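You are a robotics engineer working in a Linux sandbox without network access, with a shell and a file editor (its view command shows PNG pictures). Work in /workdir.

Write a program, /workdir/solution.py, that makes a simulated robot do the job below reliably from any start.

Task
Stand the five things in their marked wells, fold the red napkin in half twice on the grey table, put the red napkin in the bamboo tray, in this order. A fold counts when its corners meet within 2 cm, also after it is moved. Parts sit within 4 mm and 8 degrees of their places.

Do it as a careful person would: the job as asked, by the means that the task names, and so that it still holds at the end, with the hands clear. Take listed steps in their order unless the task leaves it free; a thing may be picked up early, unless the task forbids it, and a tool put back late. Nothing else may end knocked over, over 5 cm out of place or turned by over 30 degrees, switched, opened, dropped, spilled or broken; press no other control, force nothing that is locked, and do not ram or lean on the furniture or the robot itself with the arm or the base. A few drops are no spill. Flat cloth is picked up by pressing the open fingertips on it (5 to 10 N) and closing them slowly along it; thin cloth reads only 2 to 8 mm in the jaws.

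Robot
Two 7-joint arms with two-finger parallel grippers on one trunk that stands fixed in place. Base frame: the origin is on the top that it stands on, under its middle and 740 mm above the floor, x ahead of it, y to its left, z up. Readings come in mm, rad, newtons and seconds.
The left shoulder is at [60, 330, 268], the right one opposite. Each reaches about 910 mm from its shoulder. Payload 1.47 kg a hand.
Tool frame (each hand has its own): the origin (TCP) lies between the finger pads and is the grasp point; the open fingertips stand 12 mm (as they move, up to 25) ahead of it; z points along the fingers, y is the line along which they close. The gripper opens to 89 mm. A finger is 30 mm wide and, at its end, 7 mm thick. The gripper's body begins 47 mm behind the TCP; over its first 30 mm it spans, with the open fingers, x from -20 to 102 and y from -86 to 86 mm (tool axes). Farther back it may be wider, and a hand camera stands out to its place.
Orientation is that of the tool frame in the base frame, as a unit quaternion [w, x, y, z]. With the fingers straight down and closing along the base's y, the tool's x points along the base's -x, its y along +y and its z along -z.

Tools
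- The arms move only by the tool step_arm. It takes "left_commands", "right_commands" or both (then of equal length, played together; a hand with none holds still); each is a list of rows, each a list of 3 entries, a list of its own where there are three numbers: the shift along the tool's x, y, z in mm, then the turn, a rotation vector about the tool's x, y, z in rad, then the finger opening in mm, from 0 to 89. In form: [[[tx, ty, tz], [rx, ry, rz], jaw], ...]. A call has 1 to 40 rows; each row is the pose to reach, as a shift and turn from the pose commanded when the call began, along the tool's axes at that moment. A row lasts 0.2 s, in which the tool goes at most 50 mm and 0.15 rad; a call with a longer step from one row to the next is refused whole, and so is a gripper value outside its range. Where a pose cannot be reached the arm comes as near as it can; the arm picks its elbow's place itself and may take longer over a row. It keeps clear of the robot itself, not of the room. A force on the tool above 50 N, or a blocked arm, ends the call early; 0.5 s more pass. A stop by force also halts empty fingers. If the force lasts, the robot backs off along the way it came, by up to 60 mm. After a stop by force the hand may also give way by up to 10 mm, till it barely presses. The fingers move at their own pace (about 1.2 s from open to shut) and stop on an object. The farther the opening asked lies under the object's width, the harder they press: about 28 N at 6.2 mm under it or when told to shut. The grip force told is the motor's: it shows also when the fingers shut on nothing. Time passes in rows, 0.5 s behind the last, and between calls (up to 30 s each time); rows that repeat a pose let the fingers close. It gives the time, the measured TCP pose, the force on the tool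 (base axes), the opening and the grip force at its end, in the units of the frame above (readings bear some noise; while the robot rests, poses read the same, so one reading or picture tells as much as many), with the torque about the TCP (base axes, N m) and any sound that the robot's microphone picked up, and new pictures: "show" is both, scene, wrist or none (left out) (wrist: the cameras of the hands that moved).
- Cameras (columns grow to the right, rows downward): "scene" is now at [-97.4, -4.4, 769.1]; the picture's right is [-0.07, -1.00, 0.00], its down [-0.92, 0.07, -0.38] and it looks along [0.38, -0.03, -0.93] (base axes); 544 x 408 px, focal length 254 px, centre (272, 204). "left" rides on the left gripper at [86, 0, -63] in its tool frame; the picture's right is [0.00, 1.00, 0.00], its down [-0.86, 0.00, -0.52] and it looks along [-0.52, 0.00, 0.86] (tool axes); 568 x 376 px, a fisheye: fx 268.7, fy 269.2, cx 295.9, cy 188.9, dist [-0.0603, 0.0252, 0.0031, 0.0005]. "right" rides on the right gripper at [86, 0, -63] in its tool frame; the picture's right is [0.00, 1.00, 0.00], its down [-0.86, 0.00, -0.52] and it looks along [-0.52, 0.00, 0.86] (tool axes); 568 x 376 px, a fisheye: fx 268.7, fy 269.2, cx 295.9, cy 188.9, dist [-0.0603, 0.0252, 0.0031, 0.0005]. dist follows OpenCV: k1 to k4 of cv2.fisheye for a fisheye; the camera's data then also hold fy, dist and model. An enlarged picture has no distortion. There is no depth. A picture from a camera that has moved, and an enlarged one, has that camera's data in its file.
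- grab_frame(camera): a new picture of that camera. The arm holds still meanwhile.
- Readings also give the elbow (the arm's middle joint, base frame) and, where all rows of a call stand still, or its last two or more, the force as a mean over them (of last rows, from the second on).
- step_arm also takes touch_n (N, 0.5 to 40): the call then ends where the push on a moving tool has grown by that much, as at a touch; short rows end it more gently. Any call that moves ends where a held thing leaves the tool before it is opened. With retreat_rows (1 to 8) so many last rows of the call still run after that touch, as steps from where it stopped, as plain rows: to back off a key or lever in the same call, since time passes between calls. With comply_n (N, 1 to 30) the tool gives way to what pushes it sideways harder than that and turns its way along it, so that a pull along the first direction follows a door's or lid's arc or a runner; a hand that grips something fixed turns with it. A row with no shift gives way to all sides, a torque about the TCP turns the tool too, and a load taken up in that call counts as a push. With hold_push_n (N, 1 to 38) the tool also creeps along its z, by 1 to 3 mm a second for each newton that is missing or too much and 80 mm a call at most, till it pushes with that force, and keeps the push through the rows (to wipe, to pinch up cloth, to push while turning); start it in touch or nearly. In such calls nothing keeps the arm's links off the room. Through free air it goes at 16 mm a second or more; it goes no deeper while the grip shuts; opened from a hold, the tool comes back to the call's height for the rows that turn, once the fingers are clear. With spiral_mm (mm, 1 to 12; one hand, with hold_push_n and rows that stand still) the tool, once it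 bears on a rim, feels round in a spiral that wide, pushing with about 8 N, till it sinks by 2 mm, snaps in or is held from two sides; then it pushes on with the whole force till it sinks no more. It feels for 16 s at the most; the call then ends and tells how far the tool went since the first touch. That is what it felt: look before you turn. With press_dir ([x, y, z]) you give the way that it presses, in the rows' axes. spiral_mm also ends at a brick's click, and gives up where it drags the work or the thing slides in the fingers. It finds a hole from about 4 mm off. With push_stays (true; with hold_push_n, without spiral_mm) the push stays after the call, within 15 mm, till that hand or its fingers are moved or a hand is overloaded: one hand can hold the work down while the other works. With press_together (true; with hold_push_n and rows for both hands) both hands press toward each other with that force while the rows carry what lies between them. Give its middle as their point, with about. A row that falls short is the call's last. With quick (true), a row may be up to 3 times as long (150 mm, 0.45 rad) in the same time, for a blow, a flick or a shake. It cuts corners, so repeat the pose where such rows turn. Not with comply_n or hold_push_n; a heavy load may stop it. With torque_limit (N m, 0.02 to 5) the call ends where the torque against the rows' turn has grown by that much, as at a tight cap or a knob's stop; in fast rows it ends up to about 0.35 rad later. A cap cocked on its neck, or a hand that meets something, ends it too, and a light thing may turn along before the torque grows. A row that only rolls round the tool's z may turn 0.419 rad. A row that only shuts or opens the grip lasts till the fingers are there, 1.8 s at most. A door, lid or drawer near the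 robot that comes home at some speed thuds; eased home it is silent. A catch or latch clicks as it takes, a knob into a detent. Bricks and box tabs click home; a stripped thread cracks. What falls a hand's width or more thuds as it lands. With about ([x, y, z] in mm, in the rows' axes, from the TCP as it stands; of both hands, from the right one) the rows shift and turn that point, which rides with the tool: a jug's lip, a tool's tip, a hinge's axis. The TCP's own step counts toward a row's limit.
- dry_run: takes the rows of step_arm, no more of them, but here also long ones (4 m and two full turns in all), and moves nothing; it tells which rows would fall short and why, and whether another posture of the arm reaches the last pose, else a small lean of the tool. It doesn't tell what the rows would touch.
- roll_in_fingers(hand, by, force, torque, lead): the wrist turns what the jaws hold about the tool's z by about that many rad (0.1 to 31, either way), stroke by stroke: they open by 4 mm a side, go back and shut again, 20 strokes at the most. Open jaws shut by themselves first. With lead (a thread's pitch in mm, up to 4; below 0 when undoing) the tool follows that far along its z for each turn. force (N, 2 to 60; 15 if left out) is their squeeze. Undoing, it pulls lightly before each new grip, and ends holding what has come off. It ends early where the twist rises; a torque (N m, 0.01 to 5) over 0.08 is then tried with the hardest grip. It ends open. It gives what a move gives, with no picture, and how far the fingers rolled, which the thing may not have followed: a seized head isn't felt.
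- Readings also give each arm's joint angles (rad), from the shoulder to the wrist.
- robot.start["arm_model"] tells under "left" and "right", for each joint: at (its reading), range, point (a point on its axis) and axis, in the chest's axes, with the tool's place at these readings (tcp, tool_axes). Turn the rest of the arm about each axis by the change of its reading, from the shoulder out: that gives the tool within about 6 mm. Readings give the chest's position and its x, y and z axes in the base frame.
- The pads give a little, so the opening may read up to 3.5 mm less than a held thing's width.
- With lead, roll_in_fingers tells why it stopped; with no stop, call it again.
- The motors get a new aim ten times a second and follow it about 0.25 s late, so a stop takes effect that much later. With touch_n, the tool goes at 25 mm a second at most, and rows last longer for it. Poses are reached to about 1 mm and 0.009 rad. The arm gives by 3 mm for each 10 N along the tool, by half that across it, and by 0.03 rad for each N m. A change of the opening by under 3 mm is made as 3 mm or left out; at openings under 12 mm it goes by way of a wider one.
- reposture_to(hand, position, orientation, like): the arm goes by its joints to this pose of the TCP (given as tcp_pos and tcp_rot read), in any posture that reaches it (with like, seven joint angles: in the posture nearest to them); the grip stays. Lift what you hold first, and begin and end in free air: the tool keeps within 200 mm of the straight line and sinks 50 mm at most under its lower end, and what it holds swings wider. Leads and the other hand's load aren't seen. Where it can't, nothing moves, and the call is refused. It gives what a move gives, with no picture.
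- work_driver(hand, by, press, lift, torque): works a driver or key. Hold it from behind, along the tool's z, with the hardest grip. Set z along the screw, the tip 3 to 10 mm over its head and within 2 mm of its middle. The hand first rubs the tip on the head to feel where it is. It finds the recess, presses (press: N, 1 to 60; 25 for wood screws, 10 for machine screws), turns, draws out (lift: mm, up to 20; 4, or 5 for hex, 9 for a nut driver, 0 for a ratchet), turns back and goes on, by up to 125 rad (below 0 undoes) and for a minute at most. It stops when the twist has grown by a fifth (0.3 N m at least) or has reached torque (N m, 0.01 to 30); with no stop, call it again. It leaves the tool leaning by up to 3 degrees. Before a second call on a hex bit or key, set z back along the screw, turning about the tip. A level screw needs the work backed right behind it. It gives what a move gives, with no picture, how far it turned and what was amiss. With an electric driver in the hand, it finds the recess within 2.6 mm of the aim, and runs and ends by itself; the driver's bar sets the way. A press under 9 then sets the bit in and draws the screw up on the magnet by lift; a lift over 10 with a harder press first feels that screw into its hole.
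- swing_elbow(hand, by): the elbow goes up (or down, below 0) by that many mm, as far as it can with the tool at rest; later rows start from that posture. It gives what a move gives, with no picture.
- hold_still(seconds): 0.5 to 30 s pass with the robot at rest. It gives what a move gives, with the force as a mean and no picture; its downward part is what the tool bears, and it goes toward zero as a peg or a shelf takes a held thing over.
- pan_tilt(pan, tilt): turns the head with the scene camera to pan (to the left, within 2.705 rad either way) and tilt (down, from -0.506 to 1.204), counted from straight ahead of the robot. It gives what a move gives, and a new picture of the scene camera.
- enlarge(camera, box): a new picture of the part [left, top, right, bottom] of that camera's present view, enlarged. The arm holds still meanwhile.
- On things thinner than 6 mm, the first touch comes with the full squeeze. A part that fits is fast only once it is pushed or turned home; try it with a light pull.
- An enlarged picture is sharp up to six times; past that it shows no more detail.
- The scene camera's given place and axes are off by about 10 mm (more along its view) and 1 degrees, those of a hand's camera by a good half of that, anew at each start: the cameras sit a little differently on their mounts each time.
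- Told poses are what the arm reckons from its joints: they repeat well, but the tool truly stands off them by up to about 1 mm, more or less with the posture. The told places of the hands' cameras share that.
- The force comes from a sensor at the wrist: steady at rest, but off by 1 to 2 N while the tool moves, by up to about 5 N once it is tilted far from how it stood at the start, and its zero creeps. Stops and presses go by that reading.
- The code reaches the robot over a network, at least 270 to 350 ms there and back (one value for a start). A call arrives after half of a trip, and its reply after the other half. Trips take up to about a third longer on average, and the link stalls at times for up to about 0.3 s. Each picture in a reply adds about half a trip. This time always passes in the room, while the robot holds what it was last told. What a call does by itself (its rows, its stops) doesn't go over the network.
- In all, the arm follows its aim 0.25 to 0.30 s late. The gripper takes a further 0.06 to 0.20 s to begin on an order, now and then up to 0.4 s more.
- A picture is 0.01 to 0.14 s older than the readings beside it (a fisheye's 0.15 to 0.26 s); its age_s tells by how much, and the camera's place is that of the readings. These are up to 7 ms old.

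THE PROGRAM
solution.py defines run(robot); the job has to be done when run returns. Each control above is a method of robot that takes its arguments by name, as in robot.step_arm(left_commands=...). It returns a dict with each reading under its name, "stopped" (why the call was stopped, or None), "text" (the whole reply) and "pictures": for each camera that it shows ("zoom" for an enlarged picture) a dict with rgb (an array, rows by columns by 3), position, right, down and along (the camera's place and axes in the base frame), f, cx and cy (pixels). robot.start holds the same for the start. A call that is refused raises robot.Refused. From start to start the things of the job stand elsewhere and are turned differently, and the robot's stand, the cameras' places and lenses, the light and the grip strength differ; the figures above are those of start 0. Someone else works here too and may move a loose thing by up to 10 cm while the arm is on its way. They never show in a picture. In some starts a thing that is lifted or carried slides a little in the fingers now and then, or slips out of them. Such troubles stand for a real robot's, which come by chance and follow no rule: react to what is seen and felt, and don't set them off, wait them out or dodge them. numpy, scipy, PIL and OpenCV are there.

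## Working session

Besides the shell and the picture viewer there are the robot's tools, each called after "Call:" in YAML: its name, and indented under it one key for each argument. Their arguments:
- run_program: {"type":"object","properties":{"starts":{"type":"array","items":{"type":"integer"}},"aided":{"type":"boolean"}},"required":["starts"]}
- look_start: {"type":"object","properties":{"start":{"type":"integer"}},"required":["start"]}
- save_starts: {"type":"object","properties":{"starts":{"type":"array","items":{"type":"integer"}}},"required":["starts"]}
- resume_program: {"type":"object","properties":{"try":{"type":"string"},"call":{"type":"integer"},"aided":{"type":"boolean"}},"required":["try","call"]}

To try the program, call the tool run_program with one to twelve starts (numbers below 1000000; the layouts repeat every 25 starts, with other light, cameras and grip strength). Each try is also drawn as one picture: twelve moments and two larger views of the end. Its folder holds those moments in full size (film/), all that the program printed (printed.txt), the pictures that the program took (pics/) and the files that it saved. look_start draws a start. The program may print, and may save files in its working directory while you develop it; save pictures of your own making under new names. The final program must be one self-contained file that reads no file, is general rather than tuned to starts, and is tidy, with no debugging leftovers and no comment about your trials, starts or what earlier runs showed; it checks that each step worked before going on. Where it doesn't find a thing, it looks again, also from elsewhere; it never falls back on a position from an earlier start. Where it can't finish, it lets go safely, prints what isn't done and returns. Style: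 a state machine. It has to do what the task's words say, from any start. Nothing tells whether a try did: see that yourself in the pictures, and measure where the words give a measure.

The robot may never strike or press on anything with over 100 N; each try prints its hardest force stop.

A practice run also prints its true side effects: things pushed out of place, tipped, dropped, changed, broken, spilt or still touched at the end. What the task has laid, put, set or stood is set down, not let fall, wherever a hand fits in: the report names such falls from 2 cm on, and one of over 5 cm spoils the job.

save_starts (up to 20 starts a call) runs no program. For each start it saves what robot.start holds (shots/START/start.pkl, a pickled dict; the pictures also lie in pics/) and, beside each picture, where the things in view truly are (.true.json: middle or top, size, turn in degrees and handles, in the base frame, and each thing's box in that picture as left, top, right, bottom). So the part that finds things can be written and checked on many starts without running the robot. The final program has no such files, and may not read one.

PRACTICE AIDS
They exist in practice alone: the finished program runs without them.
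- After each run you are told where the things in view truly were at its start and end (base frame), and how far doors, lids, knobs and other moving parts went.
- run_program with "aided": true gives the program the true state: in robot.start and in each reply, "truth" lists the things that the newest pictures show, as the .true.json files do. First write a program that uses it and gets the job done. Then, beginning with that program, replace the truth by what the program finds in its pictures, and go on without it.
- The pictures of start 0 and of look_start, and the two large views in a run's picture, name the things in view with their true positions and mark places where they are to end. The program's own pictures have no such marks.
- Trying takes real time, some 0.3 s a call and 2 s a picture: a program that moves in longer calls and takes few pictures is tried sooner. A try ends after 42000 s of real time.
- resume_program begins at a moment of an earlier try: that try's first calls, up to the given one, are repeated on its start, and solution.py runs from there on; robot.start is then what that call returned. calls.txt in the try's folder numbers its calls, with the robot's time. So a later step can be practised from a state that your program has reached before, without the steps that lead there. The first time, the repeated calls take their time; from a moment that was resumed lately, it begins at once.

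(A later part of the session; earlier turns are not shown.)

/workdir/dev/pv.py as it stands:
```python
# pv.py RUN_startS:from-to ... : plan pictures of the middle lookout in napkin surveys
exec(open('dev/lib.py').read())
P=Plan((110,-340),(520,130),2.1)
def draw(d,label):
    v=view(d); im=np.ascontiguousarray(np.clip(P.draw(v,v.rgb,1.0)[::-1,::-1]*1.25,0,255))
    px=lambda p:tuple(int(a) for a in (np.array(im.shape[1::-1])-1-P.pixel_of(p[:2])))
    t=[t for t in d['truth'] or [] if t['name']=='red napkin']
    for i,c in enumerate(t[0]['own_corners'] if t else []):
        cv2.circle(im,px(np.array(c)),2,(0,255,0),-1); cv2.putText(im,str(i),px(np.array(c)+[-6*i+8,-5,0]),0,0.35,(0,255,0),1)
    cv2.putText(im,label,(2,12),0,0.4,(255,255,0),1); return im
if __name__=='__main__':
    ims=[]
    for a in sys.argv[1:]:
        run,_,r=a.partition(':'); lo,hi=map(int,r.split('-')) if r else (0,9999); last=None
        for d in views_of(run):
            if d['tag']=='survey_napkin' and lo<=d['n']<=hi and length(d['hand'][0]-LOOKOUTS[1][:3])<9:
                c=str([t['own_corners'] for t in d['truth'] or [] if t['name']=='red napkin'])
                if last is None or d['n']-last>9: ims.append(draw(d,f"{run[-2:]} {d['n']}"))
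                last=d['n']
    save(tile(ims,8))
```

```bash
cd /workdir && python3 dev/t52.py 062 064 2>&1 | tail -230
```

```text
dirty +y   front 062 47 1 held 2 3 in  out w 253 -> 330 z 1 1 | trail 322 (2, -20, 2) (-13, -37, 1) | before 89 129 208
CLEAN edge left  062 47 2 held 3 2 in  in  w 330 -> 327 z 1 1 | trail 265 (-64, -7, 1) (-4, 2, 1) | before 322 295 312
CLEAN +y   left  062 47 3 held 3 0 in  out w 331 -> 331 z 1 1 | trail 268 (-65, -9, 1) (-19, -111, 1) | before 334 327 265
CLEAN edge back  062 47 4 held 3 2 in  in  w 330 -> 329 z 2 1 | trail 265 (-59, -8, 1) (-7, -1, 1) | before 222 331 268
dirty edge left  062 47 5 held 0 3 in  in  w 329 -> 328 z 1 2 | trail 334 (55, -77, 1) (-60, -8, 1) | before 331 265 329
CLEAN +y   front 062 47 6 held 1 2 in  out w 334 -> 334 z 1 1 | trail 325 (-1, -41, 1) (-8, 0, 4) | before 328 262 329
CLEAN +y   front 062 47 7 held 2 3 in  out w 332 -> 334 z 1 1 | trail 295 (-8, -5, 1) (-29, -17, 1) | before 291 334 325
CLEAN edge back  062 47 8 held 2 1 in  in  w 327 -> 331 z 1 2 | trail 334 (-1, 0, 2) (3, 1, 1) | before 316 334 295
dirty +y   front 062 48 1 held 2 3 in  out w 275 -> 331 z 1 1 | trail 297 (-15, -52, 1) (-20, -53, 1) | before 87 135 208
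dirty +y   front 062 48 2 held 3 0 in  out w 280 -> 292 z 1 1 | trail 315 (-58, 1, 1) (31, -75, 1) | before 280 331 297
CLEAN edge back  062 48 3 held 3 2 out out w 335 -> 327 z 1 1 | trail 266 (-55, -12, 2) (-12, 3, 1) | before 262 292 315
dirty edge left  062 48 4 held 0 3 in  out w 325 -> 329 z 2 1 | trail 335 (53, -77, 1) (-58, -7, 1) | before 335 266 327
CLEAN +y   front 062 48 5 held 1 2 in  out w 335 -> 319 z 1 1 | trail 331 (31, -21, 1) (-33, 0, 1) | before 329 261 330
CLEAN +y   front 062 48 6 held 2 3 in  out w 333 -> 336 z 1 2 | trail 284 (-25, -19, 1) (-22, -18, 1) | before 313 319 331
dirty edge back  062 48 7 held 2 1 out out w 315 -> 314 z 1 1 | trail 335 (-29, -3, 1) (32, -21, 1) | before 315 336 284
CLEAN edge left  062 48 8 held 3 2 in  out w 330 -> 329 z 1 1 | trail 329 (0, -4, 1) (-3, -1, 1) | before 313 335 314
dirty +y   front 062 49 1 held 2 3 in  out w 242 -> 225 z 1 1 | trail 312 (-127, -11, 1) (92, -108, 1) | before 85 142 154
CLEAN edge back  062 49 2 held 2 1 in  out w 329 -> 326 z 1 1 | trail 325 (-21, -9, 11) (14, -5, 1) | before 267 225 312
dirty edge left  062 49 3 held 3 2 in  in  w 324 -> 325 z 1 1 | trail 334 (23, -24, 1) (-22, -3, 1) | before 327 325 326
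CLEAN +y   front 062 49 4 held 0 1 in  out w 334 -> 333 z 1 1 | trail 326 (-10, -21, 3) (3, 0, 1) | before 325 309 330
dirty edge back  062 49 5 held 0 3 in  in  w 311 -> 256 z 1 2 | trail 336 (9, -16, 1) (-5, -9, 1) | before 332 333 326
dirty edge left  062 49 6 held 1 0 in  in  w 319 -> 313 z 1 16 | trail 328 (-21, 3, 1) (16, -30, 10) | before 325 336 256
CLEAN edge left  062 49 7 held 2 1 in  in  w 336 -> 325 z 1 2 | trail 318 (-25, -6, 10) (11, -13, 11) | before 303 328 313
dirty -y   back  062 49 10 held 3 2 out in  w 258 -> 285 z 1 1 | trail 308 (42, -82, 15) (-76, -7, 2) | before 156 210 323
dirty +y   front 062 51 1 held 2 3 in  out w 251 -> 231 z 5 1 | trail 317 (-92, -19, 1) (66, -105, 1) | before 106 140 161
dirty edge back  062 51 2 held 2 1 out out w 315 -> 292 z 1 1 | trail 332 (3, -8, 1) (-3, -7, 1) | before 255 231 317
CLEAN +y   front 062 51 3 held 3 0 in  out w 332 -> 331 z 1 1 | trail 325 (0, 2, 5) (-7, -2, 1) | before 292 325 325
dirty +y   front 062 52 1 held 2 3 in  out w 223 -> 170 z 1 7 | trail 312 (-78, -9, 1) (48, -88, 1) | before 147 70 121
dirty edge back  062 52 2 held 2 1 out in  w 323 -> 314 z 1 1 | trail 331 (53, -70, 1) (-60, -7, 1) | before 276 170 312
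CLEAN +y   front 062 52 3 held 3 0 in  out w 331 -> 334 z 1 1 | trail 329 (3, -6, 1) (-6, 1, 1) | before 314 269 329
dirty +y   front 062 53 1 held 2 3 out out w 231 -> 314 z 1 1 | trail 298 (-60, -50, 1) (23, -95, 1) | before 103 97 149
dirty -y   back  062 53 2 held 2 1 out in  w 286 -> 293 z 1 2 | trail 190 (-84, -21, 1) (-72, -90, 1) | before 239 314 298
dirty edge back  062 53 3 held 3 2 out out w 317 -> 304 z 1 1 | trail 282 (-3, -34, 1) (-49, -2, 2) | before 247 190 293
dirty edge back  062 53 4 held 3 2 in  out w 304 -> 306 z 1 1 | trail 292 (0, -34, 1) (-41, -3, 2) | before 282 299 332
dirty +y   front 062 53 5 held 0 1 out out w 292 -> 302 z 1 3 | trail 313 (-3, -22, 1) (-17, 0, 1) | before 306 298 330
dirty edge left  062 53 6 held 1 0 in  in  w 302 -> 298 z 2 1 | trail 312 (-17, -3, 1) (-3, -13, 7) | before 313 332 310
CLEAN edge left  062 53 7 held 2 1 in  in  w 329 -> 328 z 1 1 | trail 323 (-15, -12, 11) (6, 2, 1) | before 319 312 298
dirty edge left  062 53 8 held 3 2 in  in  w 320 -> 282 z 1 1 | trail 301 (10, -28, 1) (-42, -5, 1) | before 334 323 328
dirty edge left  062 53 9 held 0 3 in  in  w 306 -> 293 z 1 11 | trail 327 (-17, -30, 1) (12, -24, 1) | before 327 301 282
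dirty +y   left  062 54 1 held 2 3 in  out w 202 -> 273 z 1 1 | trail 227 (-13, -7, 1) (-100, -66, 1) | before 83 162 112
dirty edge back  062 54 2 held 2 1 out in  w 325 -> 324 z 1 1 | trail 332 (18, -38, 1) (-19, -7, 1) | before 275 273 227
dirty edge back  062 54 3 held 2 1 out in  w 324 -> 331 z 1 1 | trail 332 (23, -39, 1) (-24, -7, 1) | before 332 295 325
dirty +y   front 062 54 4 held 3 0 in  out w 332 -> 332 z 1 1 | trail 333 (15, -14, 1) (-15, 1, 1) | before 331 294 326
dirty +y   front 062 55 1 held 2 3 out out w 176 -> 302 z 1 1 | trail 266 (-82, -2, 1) (-9, -115, 12) | before 115 89 93
CLEAN edge back  062 55 2 held 2 1 in  out w 337 -> 333 z 1 1 | trail 327 (-6, -5, 1) (2, 1, 3) | before 217 302 266
dirty +y   front 062 56 1 held 2 3 in  out w 242 -> 274 z 1 1 | trail 281 (-88, -5, 1) (7, -129, 1) | before 101 127 149
CLEAN edge back  062 56 2 held 2 1 in  out w 333 -> 331 z 1 1 | trail 323 (-18, 0, 1) (10, -5, 1) | before 206 274 281
dirty +y   front 062 58 1 held 2 3 in  out w 234 -> 219 z 1 1 | trail 306 (-49, -14, 1) (13, -90, 1) | before 94 112 144
dirty edge back  062 58 2 held 2 1 out out w 318 -> 317 z 1 1 | trail 323 (40, -82, 13) (-59, -4, 1) | before 252 219 306
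dirty +y   front 062 58 3 held 3 0 in  out w 323 -> 307 z 1 1 | trail 301 (19, -92, 1) (-63, -3, 1) | before 317 254 332
CLEAN +y   front 062 58 4 held 0 1 in  out w 333 -> 271 z 1 1 | trail 317 (18, -29, 1) (-35, 0, 1) | before 242 307 301
dirty +y   front 062 58 5 held 1 2 in  out w 332 -> 335 z 1 1 | trail 304 (3, -4, 1) (-33, -43, 1) | before 307 271 317
CLEAN edge back  062 58 6 held 1 0 out out w 328 -> 330 z 1 1 | trail 324 (1, 1, 1) (-9, -12, 14) | before 291 335 304
CLEAN edge left  062 58 7 held 2 1 in  in  w 333 -> 326 z 1 1 | trail 324 (-16, -9, 13) (8, 0, 1) | before 320 324 330
dirty -y   left  064 59 2 held 2 1 out in  w 229 -> 295 z 1 2 | trail 289 (-51, -114, 1) (-13, -4, 1) | before 177 189 175
CLEAN +y   front 064 59 3 held 0 1 in  out w 328 -> 271 z 1 1 | trail 293 (-9, -63, 1) (-36, -4, 1) | before 221 289 295
CLEAN +y   front 064 59 4 held 1 2 in  out w 328 -> 335 z 2 1 | trail 291 (5, -6, 6) (-47, -35, 1) | before 270 271 293
dirty edge back  064 59 5 held 1 0 out out w 326 -> 327 z 1 1 | trail 333 (1, -2, 1) (0, -1, 1) | before 301 335 291
CLEAN edge back  064 59 8 held 2 1 out out w 334 -> 331 z 1 2 | trail 330 (-7, 0, 1) (6, -3, 3) | before 278 262 322
CLEAN +y   front 064 59 11 held 0 1 in  out w 327 -> 332 z 2 1 | trail 305 (-32, -39, 4) (3, 0, 1) | before 255 254 273
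CLEAN +y   front 064 59 12 held 1 2 in  out w 332 -> 273 z 1 1 | trail 288 (34, -58, 1) (-80, -23, 1) | before 295 332 305
dirty +y   front 064 59 13 held 2 3 in  out w 313 -> 229 z 1 6 | trail 257 (-118, -18, 11) (37, -72, 1) | before 282 273 288
dirty +y   front 064 60 1 held 2 3 in  out w 233 -> 289 z 11 2 | trail 316 (-97, -12, 1) (53, -141, 1) | before 79 103 114
dirty edge back  064 60 2 held 2 1 out in  w 329 -> 332 z 2 1 | trail 333 (-12, -1, 1) (13, -9, 1) | before 205 289 316
dirty -y   back  064 60 4 held 1 2 in  in  w 15 -> 222 z 1 1 | trail 14 (-257, -329, 1) (-68, -317, 1) | before 8 14 9
dirty +y   front 064 60 7 held 2 3 out out w 226 -> 130 z 4 1 | trail 308 (-82, -151, 2) (53, -95, 7) | before 238 254 184
dirty -y   right 064 60 8 held 1 0 in  in  w 308 -> 269 z 10 1 | trail 241 (72, -224, 1) (-206, -87, 1) | before 130 182 283
dirty +y   front 064 60 9 held 3 0 in  out w 301 -> 220 z 2 1 | trail 240 (61, -99, 2) (-156, -64, 10) | before 150 241 269
dirty +y   front 064 60 10 held 0 1 in  out w 286 -> 257 z 1 25 | trail 163 (-72, -65, 1) (-115, -139, 3) | before 261 220 240
dirty +y   front 064 61 1 held 2 3 in  out w 255 -> 333 z 1 4 | trail 307 (-23, -2, 2) (-5, -45, 1) | before 137 110 142
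CLEAN edge back  064 61 2 held 2 1 in  in  w 330 -> 331 z 1 2 | trail 335 (-6, 0, 4) (8, -2, 1) | before 287 333 307
dirty -y   left  064 61 6 held 1 0 in  out w 205 -> 277 z 10 18 | trail 230 (-274, -188, 10) (12, -408, 1) | before 74 238 107
dirty -y   back  064 61 7 held 1 2 out in  w 285 -> 315 z 1 4 | trail 120 (-179, -114, 3) (-80, -18, 1) | before 85 277 230
dirty +y   front 064 61 8 held 3 2 in  out w 322 -> 331 z 1 1 | trail 322 (2, -5, 1) (-12, -17, 18) | before 277 120 315
CLEAN edge back  064 61 9 held 3 0 in  in  w 327 -> 316 z 1 1 | trail 324 (26, -17, 1) (-34, -5, 7) | before 315 331 322
dirty edge right 064 61 10 held 0 1 in  in  w 328 -> 321 z 2 1 | trail 332 (-34, -5, 1) (33, -27, 1) | before 317 316 324
CLEAN edge left  064 61 11 held 3 0 in  in  w 328 -> 316 z 1 2 | trail 315 (28, -21, 1) (-45, -10, 1) | before 307 332 321
CLEAN edge right 064 61 12 held 0 1 in  in  w 324 -> 264 z 4 1 | trail 296 (-118, -15, 1) (73, -88, 1) | before 314 316 315
dirty +y   front 064 62 1 held 2 3 in  out w 222 -> 310 z 13 1 | trail 327 (-28, -16, 1) (19, -67, 1) | before 100 102 126
dirty edge back  064 62 2 held 2 1 in  in  w 316 -> 233 z 1 1 | trail 274 (-15, -1, 5) (-44, -5, 1) | before 267 310 327
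CLEAN edge right 064 62 3 held 1 0 in  in  w 327 -> 332 z 2 1 | trail 333 (-1, -5, 2) (2, -3, 1) | before 332 233 274
dirty +y   front 064 63 1 held 2 3 in  out w 204 -> 275 z 5 1 | trail 323 (-94, -9, 1) (63, -126, 1) | before 90 132 113
dirty edge back  064 63 2 held 2 1 out in  w 330 -> 325 z 1 1 | trail 230 (-90, -21, 1) (-13, -3, 1) | before 225 275 323
CLEAN edge right 064 63 3 held 1 0 in  in  w 329 -> 331 z 1 1 | trail 330 (10, -15, 2) (-12, -3, 7) | before 323 325 230
dirty +y   front 064 64 1 held 2 3 in  out w 230 -> 323 z 1 9 | trail 293 (-16, -67, 1) (-23, -81, 1) | before 106 86 156
dirty -y   right 064 64 2 held 1 0 in  out w 293 -> 275 z 1 1 | trail 296 (-64, -10, 1) (24, -60, 4) | before 323 265 252
CLEAN edge back  064 64 3 held 2 1 out out w 324 -> 328 z 1 2 | trail 322 (-6, -12, 12) (-4, -6, 1) | before 276 296 275
dirty +y   front 064 65 1 held 2 3 in  out w 211 -> 208 z 1 1 | trail 294 (-91, -19, 1) (44, -91, 1) | before 106 149 104
dirty -y   back  064 65 2 held 2 1 in  in  w 314 -> 280 z 1 1 | trail 264 (-43, -67, 1) (-34, 1, 2) | before 263 208 294
dirty +y   front 064 65 3 held 0 1 in  out w 333 -> 336 z 2 2 | trail 291 (-58, -56, 1) (14, -19, 1) | before 266 264 280
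CLEAN edge left  064 65 4 held 1 0 in  in  w 336 -> 329 z 2 2 | trail 330 (4, -6, 1) (-7, -1, 1) | before 291 313 282
CLEAN edge right 064 65 7 held 2 1 in  in  w 328 -> 323 z 1 3 | trail 336 (-1, -3, 1) (5, 3, 1) | before 331 331 267
dirty +y   front 064 65 13 held 3 0 in  out w 267 -> 254 z 14 1 | trail 310 (84, -126, 1) (-116, -45, 3) | before 281 91 276
dirty +y   front 064 66 1 held 2 3 in  out w 231 -> 241 z 1 3 | trail 167 (-49, -107, 1) (-116, -101, 1) | before 107 117 149
dirty -y   back  064 66 2 held 2 1 out in  w 225 -> 204 z 9 1 | trail 292 (-179, -168, 7) (30, -396, 1) | before 241 241 167
dirty +y   left  064 66 3 held 3 0 in  in  w 292 -> 294 z 4 1 | trail 248 (-54, -103, 2) (-32, -131, 1) | before 204 200 113
dirty +y   front 064 66 4 held 0 1 in  out w 201 -> 173 z 2 5 | trail 286 (22, -61, 2) (-72, -110, 1) | before 231 294 248
dirty +y   front 064 66 5 held 1 2 in  out w 222 -> 232 z 2 1 | trail 287 (5, -107, 1) (-53, -62, 6) | before 289 173 286
dirty -y   right 064 66 6 held 0 3 in  out w 287 -> 270 z 1 1 | trail 258 (-51, -87, 2) (-23, -95, 4) | before 232 232 270
dirty -y   back  064 66 7 held 1 0 in  in  w 246 -> 278 z 5 1 | trail 293 (-14, -87, 4) (-27, -49, 1) | before 237 258 270
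dirty +y   left  064 66 8 held 2 3 in  in  w 293 -> 203 z 8 3 | trail 263 (-81, -106, 1) (6, -52, 1) | before 278 245 283
dirty +y   front 064 66 9 held 3 0 in  out w 288 -> 228 z 10 4 | trail 256 (5, -142, 7) (-89, -80, 9) | before 226 203 263
dirty +y   right 064 66 11 held 0 3 in  out w 170 -> 221 z 29 1 | trail 153 (-136, -224, 1) (-53, -279, 28) | before 17 73 95
dirty +y   front 064 67 1 held 2 3 in  out w 228 -> 312 z 1 1 | trail 330 (-46, -6, 1) (40, -54, 1) | before 109 97 143
dirty edge back  064 67 2 held 2 1 in  out w 328 -> 324 z 1 1 | trail 333 (-11, -3, 6) (11, -9, 1) | before 283 312 330
dirty +y   front 064 68 1 held 2 3 in  out w 198 -> 272 z 1 4 | trail 319 (-94, -5, 1) (57, -128, 1) | before 109 142 113
CLEAN edge back  064 68 2 held 2 1 in  out w 333 -> 335 z 1 1 | trail 328 (-11, -1, 1) (7, -1, 1) | before 222 272 319
dirty +y   front 064 69 1 held 2 3 in  out w 220 -> 217 z 1 7 | trail 300 (-1, -28, 1) (-34, -64, 1) | before 96 92 141
dirty +y   front 064 69 2 held 3 0 in  out w 269 -> 304 z 1 4 | trail 330 (-83, -76, 1) (76, -133, 1) | before 309 217 300
dirty edge right 064 69 3 held 2 1 in  in  w 330 -> 311 z 1 1 | trail 333 (30, -25, 1) (-31, 2, 2) | before 304 265 219
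dirty +y   front 064 70 1 held 2 3 in  out w 226 -> 301 z 1 1 | trail 327 (3, -30, 1) (-7, -32, 1) | before 108 128 139
dirty edge left  064 70 2 held 3 2 in  in  w 301 -> 296 z 1 1 | trail 331 (-22, -2, 1) (21, -13, 1) | before 327 300 302
CLEAN edge left  064 70 3 held 0 3 in  in  w 330 -> 328 z 1 1 | trail 335 (-5, -2, 1) (8, -1, 1) | before 321 331 296
```

```bash
cd /workdir && ls; grep -rn -i "face up\|flip\|other face" --include=*.py . | grep -v "^./solution" | cut -c1-200 | head -30; cat dev/trace.py; cat dev/fixed.py
```

```text
build.py
dev
pics
runs
shots
solution.py
src
src_v1
src_v2
src_v3
src_v4
src_v5
start0
tab.py
./src/e_hands.py:208:    """Plans for laying the cloth out, same face up and short of y = limit, by two pinches in their
./src_v4/e_hands.py:203:    """Plans for laying the cloth out, same face up and short of y = limit, by two pinches in their
./dev/src_old2/e_hands.py:119:    """Plans for spreading the cloth, same face up, by two tips in their order on the outline."""
./src_v1/e_hands.py:121:    """Plans for spreading the cloth, same face up, by two tips in their order on the outline."""
./runs/057_start8/solution.py:1203:    """Plans for laying the cloth out along y, same face up and short of y = limit, by two pinches
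./runs/027_start0/solution.py:1005:    """Plans for spreading the cloth, same face up, by two tips in their order on the outline."""
./runs/057_start5/solution.py:1203:    """Plans for laying the cloth out along y, same face up and short of y = limit, by two pinches
./runs/062_start56/solution.py:1266:    """Plans for laying the cloth out, same face up and short of y = limit, by two pinches in their
./runs/058_start14/solution.py:1251:    """Plans for laying the cloth out, same face up and short of y = limit, by two pinches in their
./runs/064_start68/solution.py:1288:    """Plans for laying the cloth out, same face up and short of y = limit, by two pinches in their
./runs/062_start58/solution.py:1266:    """Plans for laying the cloth out, same face up and short of y = limit, by two pinches in their
./runs/057_start7/solution.py:1203:    """Plans for laying the cloth out along y, same face up and short of y = limit, by two pinches
./runs/051_start0/solution.py:1051:    """Plans for spreading the cloth, same face up, by two tips in their order on the outline."""
./runs/026_start0/solution.py:1005:    """Plans for spreading the cloth, same face up, by two tips in their order on the outline."""
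./runs/057_start1/solution.py:1203:    """Plans for laying the cloth out along y, same face up and short of y = limit, by two pinches
./runs/058_start17/solution.py:1251:    """Plans for laying the cloth out, same face up and short of y = limit, by two pinches in their
./runs/061_start37/solution.py:1258:    """Plans for laying the cloth out, same face up and short of y = limit, by two pinches in their
./runs/041_start20/solution.py:1051:    """Plans for spreading the cloth, same face up, by two tips in their order on the outline."""
./runs/062_start54/solution.py:1266:    """Plans for laying the cloth out, same face up and short of y = limit, by two pinches in their
./runs/064_start70/solution.py:1288:    """Plans for laying the cloth out, same face up and short of y = limit, by two pinches in their
./runs/060_start36/solution.py:1256:    """Plans for laying the cloth out, same face up and short of y = limit, by two pinches in their
./runs/062_start48/solution.py:1266:    """Plans for laying the cloth out, same face up and short of y = limit, by two pinches in their
./runs/056_start28/solution.py:1186:    """Plans for laying the cloth out along y, same face up and short of y = limit, by two pinches
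./runs/058_start0/solution.py:1251:    """Plans for laying the cloth out, same face up and short of y = limit, by two pinches in their
./runs/041_start9/solution.py:1051:    """Plans for spreading the cloth, same face up, by two tips in their order on the outline."""
./runs/035_start0/solution.py:1008:    """Plans for spreading the cloth, same face up, by two tips in their order on the outline."""
./runs/058_start23/solution.py:1251:    """Plans for laying the cloth out, same face up and short of y = limit, by two pinches in their
./runs/064_start67/solution.py:1288:    """Plans for laying the cloth out, same face up and short of y = limit, by two pinches in their
./runs/060_start41/solution.py:1256:    """Plans for laying the cloth out, same face up and short of y = limit, by two pinches in their
./runs/052_start0/solution.py:1051:    """Plans for spreading the cloth, same face up, by two tips in their order on the outline."""
# dev: traces states and key functions
def _wrap_state(name):
    f = getattr(Job, name)
    def g(self, *a):
        self.rig.tag = name; print('STATE', name, self.rig.reading['clock'], 'call', self.rig.robot.n)
        return f(self, *a)
    g.__name__ = name; setattr(Job, name, g)
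for _n in 'recover locate_tray measure_wells survey_things pick carry place check_seat feel_table_edge survey_napkin spread fold_once slide_out fold_again turn_round stow check_tray lay_down stand_up take_back flick'.split():
    if hasattr(Job, _n): _wrap_state(_n)
_outl = Job.napkin_outlines
def _outl2(self, *a):
    o = _outl(self, *a); t = self.rig.robot.true('red napkin')
    if t:
        c = np.array(t['own_corners']); print('   TRUE', c.astype(int).tolist(), t['lies_open'], 'top', t['top_z'], 'max', length(c[:, None] - c).max().round())
    sq, stray = square_of(o[len(o) // 2]); print('   square', sq.round().astype(int).tolist(), 'sides', length(sq - np.roll(sq, 1, 0)).round(), 'stray', round(stray, 1), 'area', round(area_of(o[len(o) // 2]) / SIDE ** 2, 2), 'front', self.front)
    self.rig.robot.nap = t
    return o
Job.napkin_outlines = _outl2
_hold = take_hold
def take_hold(rig, plan):
    t = getattr(rig.robot, 'nap', None); pinches = plan.pinches
    c = np.array(t['own_corners']) if isinstance(t, dict) else np.zeros((1, 3))
    print('   pinch', 'edge' if plan.course.way == PI else 'half' if plan.course.lean else 'y', {h: (p[:2].round().tolist(), float(round(p[3], 1)), 'corner', int(length(c[:, :2] - p[:2]).argmin()), round(length(c[:, :2] - p[:2]).min())) for h, p in pinches.items()})
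    try: _hold(rig, plan)
    finally: print('   pinched', [rig.gap(h) for h in pinches])
_scoop = scoop_up
def scoop_up(rig, *a):
    try: return _scoop(rig, *a)
    finally: print('   scooped', [rig.gap(h) for h in HANDS])
_feel = Rig.feel
def _feel2(self, goals, *a):
    r = _feel(self, goals, *a)
    print('   feel', r, [(self.measured(h)[0].round(1).tolist(), float(round(self.measured(h)[0][2] - goals[h][-1][2], 1)), self.force(h).tolist()) for h in goals]); return r
Rig.feel = _feel2
_tt = trace_top
def trace_top(view, kind, place, floor, *a):
    r = _tt(view, kind, place, floor, *a); print('   top', kind.label, floor, None if r is None else r - place); return r
_ea = edges_at
def edges_at(o, c):
    r = _ea(o, c); print('   edges', c, r); return r
def main(robot):
    job = Job(robot)
    if 'VARY' in globals(): VARY(robot)
    if robot.start['clock'] > 5:
        job.rig.fix['right'] = FIX; job.waiting = []; job.tray = np.array([300.5, TRAY_Y, 0.]); job.wells = {'x': 0}
        job.locate_tray = RESUME(job) if 'RESUME' in globals() else job.locate_tray
    job.run()
run = dev_run(main)
FIX = np.array([-0.6489991083952897, -0.5666983016593325, 4.95923738472077, -0.00046913073776190035, -0.0029383405060898673, -0.0033614319477180167]); TRAY_Y = 270
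```

```bash
cd /workdir && cat dev/t20.py; cat dev/t46.py; cat dev/t58.py; cat dev/lib.py; cat dev/pv3.py; nproc; free -g
```

```text
exec(open('dev/lib.py').read())
import os
def surveys(run):
    V=[d for d in views_of(run) if d['tag']=='survey_napkin']; out=[]
    for a,b,c in zip(V,V[1:],V[2:]):
        if all(length(d['hand'][0]-L[:3])<9 for d,L in zip((a,b,c),LOOKOUTS)): out.append((a,b,c))
    return out
if __name__=='__main__':
    data=[]
    for r in sys.argv[2:]:
      for d in sorted(glob.glob(f'runs/{r}*')):
        run=os.path.basename(d)
        for k,tri in enumerate(surveys(run)):
            o=[napkin_outline(view(x)) for x in tri]
            if any(x is None for x in o): continue
            t=[t for t in tri[1]['truth'] or [] if t['name']=='red napkin']
            data.append(dict(run=run,k=k,n=tri[1]['n'],outlines=o,true=np.array(t[0]['own_corners']) if t else None,view=tri[1]))
    pickle.dump(data,open(sys.argv[1],'wb')); print(len(data))
# offline: which spread is planned for each surveyed state, given the last hold
exec(open('dev/lib.py').read())
class Fake:
    start=S0; Refused=RuntimeError
ims=[]; P=Plan((110,-330),(530,130),2.4)
for d in [d for f in ('057','058','060') for d in load(f'pics/surv{f}.pkl')]:
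    if not eval(sys.argv[1]): continue
    s=int(d['run'].split('start')[1]); job=Job(Fake()); job.front=500.6; job.tray=np.array([300.5,things(s)['bamboo tray']['centre'][1] if 'bamboo tray' in things(s) else 270,0.])
    pin=[l for l in open(f"runs/{d['run']}/log.txt") if l.startswith('   pinch ')]
    if d['k'] and d['k']<=len(pin):
        job.repeats=1; job.last_hold=np.array([165,job.free_limit()-166]) if 'edge' in pin[d['k']-1] else np.array([325,job.free_limit()-25])
    a,o,b=d['outlines']; job.outline=o; job.tips=tips_of(o,(a,b)); job.areas=[area_of(o)]; t0=time.time()
    if lies_open(o): plan=next((w for e in middle_lines(o,job.tips) for w in job.safe_ways(halvings(e,job.free_limit()-205))),None); what='fold'
    else: plan=next(job.ways_to_spread(),None); what='one' if plan and len(plan.pinches)==1 else 'none' if not plan else ('edge' if plan.course.way==PI else 'y+' if plan.course.way>0 else 'y-')+('F' if any(1 for _,*p in smooth_sides(o,job.tips) for q in side_spreadings(*p,job.front,job.free_limit()) if q.widest==plan.widest) else 'R')
    v=view(d['view']); im=np.ascontiguousarray(np.clip(P.draw(v,v.rgb,1.0)[::-1,::-1]*1.25,0,255)); px=lambda p:tuple(int(a) for a in (np.array(im.shape[1::-1])-1-P.pixel_of(p[:2])))
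    if plan:
        for h,p in plan.pinches.items():
            u=22*unit(p[3]+PI/2); cv2.line(im,px(p[:2]-u),px(p[:2]+u),(0,255,255) if h=='left' else (255,255,255),2)
    for c in d['true']: cv2.circle(im,px(c),2,(0,255,0),-1)
    cv2.putText(im,f"{s} {d['k']} {what}",(2,12),0,0.4,(255,255,0),1); ims.append(im)
save(tile(ims,9),sys.argv[2] if sys.argv[2:] else 'a')
exec(open('dev/lib.py').read())
D=[d for f in sys.argv[1:] for d in load(f'pics/surv{f}.pkl')]
R=[]
for d in D:
    o=d['outlines'][1]; a=area_of(o)/SIDE**2
    if a<0.96 or d['true'] is None: continue
    c=d['true']; q,stray=square_of(o); sides=length(q-np.roll(q,1,0))
    if np.abs(sides-SIDE).max()>13 or stray>19: continue
    pin=[l for l in open(f"runs/{d['run']}/log.txt") if l.startswith('   pinch ')]
    st=bool(d['k'] and d['k']<=len(pin) and 'edge' in pin[d['k']-1])
    errs=np.array([length(c-np.r_[p,1]).min() for p in q]); b=[blemish(o, q[i], q[[i - 1, i - 3]]) for i in range(4)]
    R.append((errs.max(),f"{d['run'][:3]} {d['run'].split('start')[1]:2} {d['k']} {'edge' if st else '    '} err {errs.round().astype(int)} z {c[:,2].max():.0f} blem {np.round(b,1)} front {(q[:,0]>q[:,0].mean())*1} stray {stray:.1f} side {np.abs(sides-SIDE).max():.0f} {'OPEN' if lies_open(o,st,0) else ''}"))
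for r in sorted(R): print(r[1])
import pickle,json,time,glob,sys
for f in sorted(glob.glob('src/*.py')): exec(open(f).read())
np.set_printoptions(precision=2, suppress=True, linewidth=170)
def load(p): return pickle.load(open(p,'rb'))
def things(s):
    th={}
    for c in ['scene','left','right']:
        for t in json.load(open(f'shots/{s%25}/pics/000_{c}.true.json'))['things']: th.setdefault(t['name'],t)
    return th
def view(d,fix=None): return View(d['picture'],d['fix'] if fix is None else fix,d['hand'])
def save(im,name='a'): cv2.imwrite(f'pics/{name}.png',np.clip(im,0,255).astype('u1')[:,:,::-1])
def tile(ims,cols):
    H=max(i.shape[0] for i in ims);W=max(i.shape[1] for i in ims)
    ims=[np.pad(i,((0,H-i.shape[0]),(0,W-i.shape[1]),(0,0))) for i in ims]
    while len(ims)%cols: ims.append(ims[0]*0)
    return np.vstack([np.hstack(ims[i:i+cols]) for i in range(0,len(ims),cols)])
S0=load('shots/0/start.pkl'); ARMS={h:Arm(S0['arm_model'][h],np.array(S0['chest position'])) for h in HANDS}

def views_of(run):
    V=[d for f in sorted(glob.glob(f'runs/{run}/views*.pkl')) for d in load(f)]
    for d in V:
        if d['picture']['rgb'].ndim<3: d['picture']['rgb']=cv2.imdecode(d['picture']['rgb'],1)
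    return V
# pv3.py RUN [starts]: one row per start, one picture per napkin survey, with the pinches that followed
import sys,re,os,glob
args=sys.argv[1:]; sys.argv=sys.argv[:1]
exec(open('dev/pv.py').read().split("if __name__")[0].replace('Plan((110,-340),(520,130),2.1)','Plan((100,-340),(520,160),float(os.environ.get("CELL",1.9)))'))
rows=[]; N=int(os.environ.get('N',6))
for d in sorted(glob.glob(f'runs/{args[0]}_*'),key=lambda d:int(d.split('start')[1])):
    s=d.split('start')[1]
    if args[1:] and s not in args[1:]: continue
    pin=[]; n=0
    for l in open(d+'/log.txt'):
        m=re.match(r'STATE \w+ [\d.]+ call (\d+)',l)
        if m: n=int(m[1])
        if l.startswith('   pinch '): pin.append((n,eval(l[l.index('{'):])))
    ims=[]; last=None
    for v in views_of(os.path.basename(d)):
        if v['tag']=='survey_napkin' and length(v['hand'][0]-LOOKOUTS[1][:3])<9:
            if last is None or v['n']-last>9:
                im=draw(v,f"{s} {v['n']}"); px=lambda p:tuple(int(a) for a in (np.array(im.shape[1::-1])-1-P.pixel_of(p[:2])))
                for n,ps in pin:
                    if 0<=n-v['n']<7:
                        for h,p in ps.items():
                            c=np.array(p[0]); u=22*unit(p[1]+PI/2); cv2.line(im,px(c-u),px(c+u),(0,255,255) if h=='left' else (255,255,255),2)
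                ims.append(im)
            last=v['n']
    ims=ims[int(os.environ.get('FROM',0)):][:N]
    if ims: rows+=ims+[ims[0]*0]*(N-len(ims))
save(tile(rows,int(os.environ.get('COLS',N))))
2
               total        used        free      shared  buff/cache   available
Mem:               3           0           3           0           0           3
Swap:              0           0           0
```

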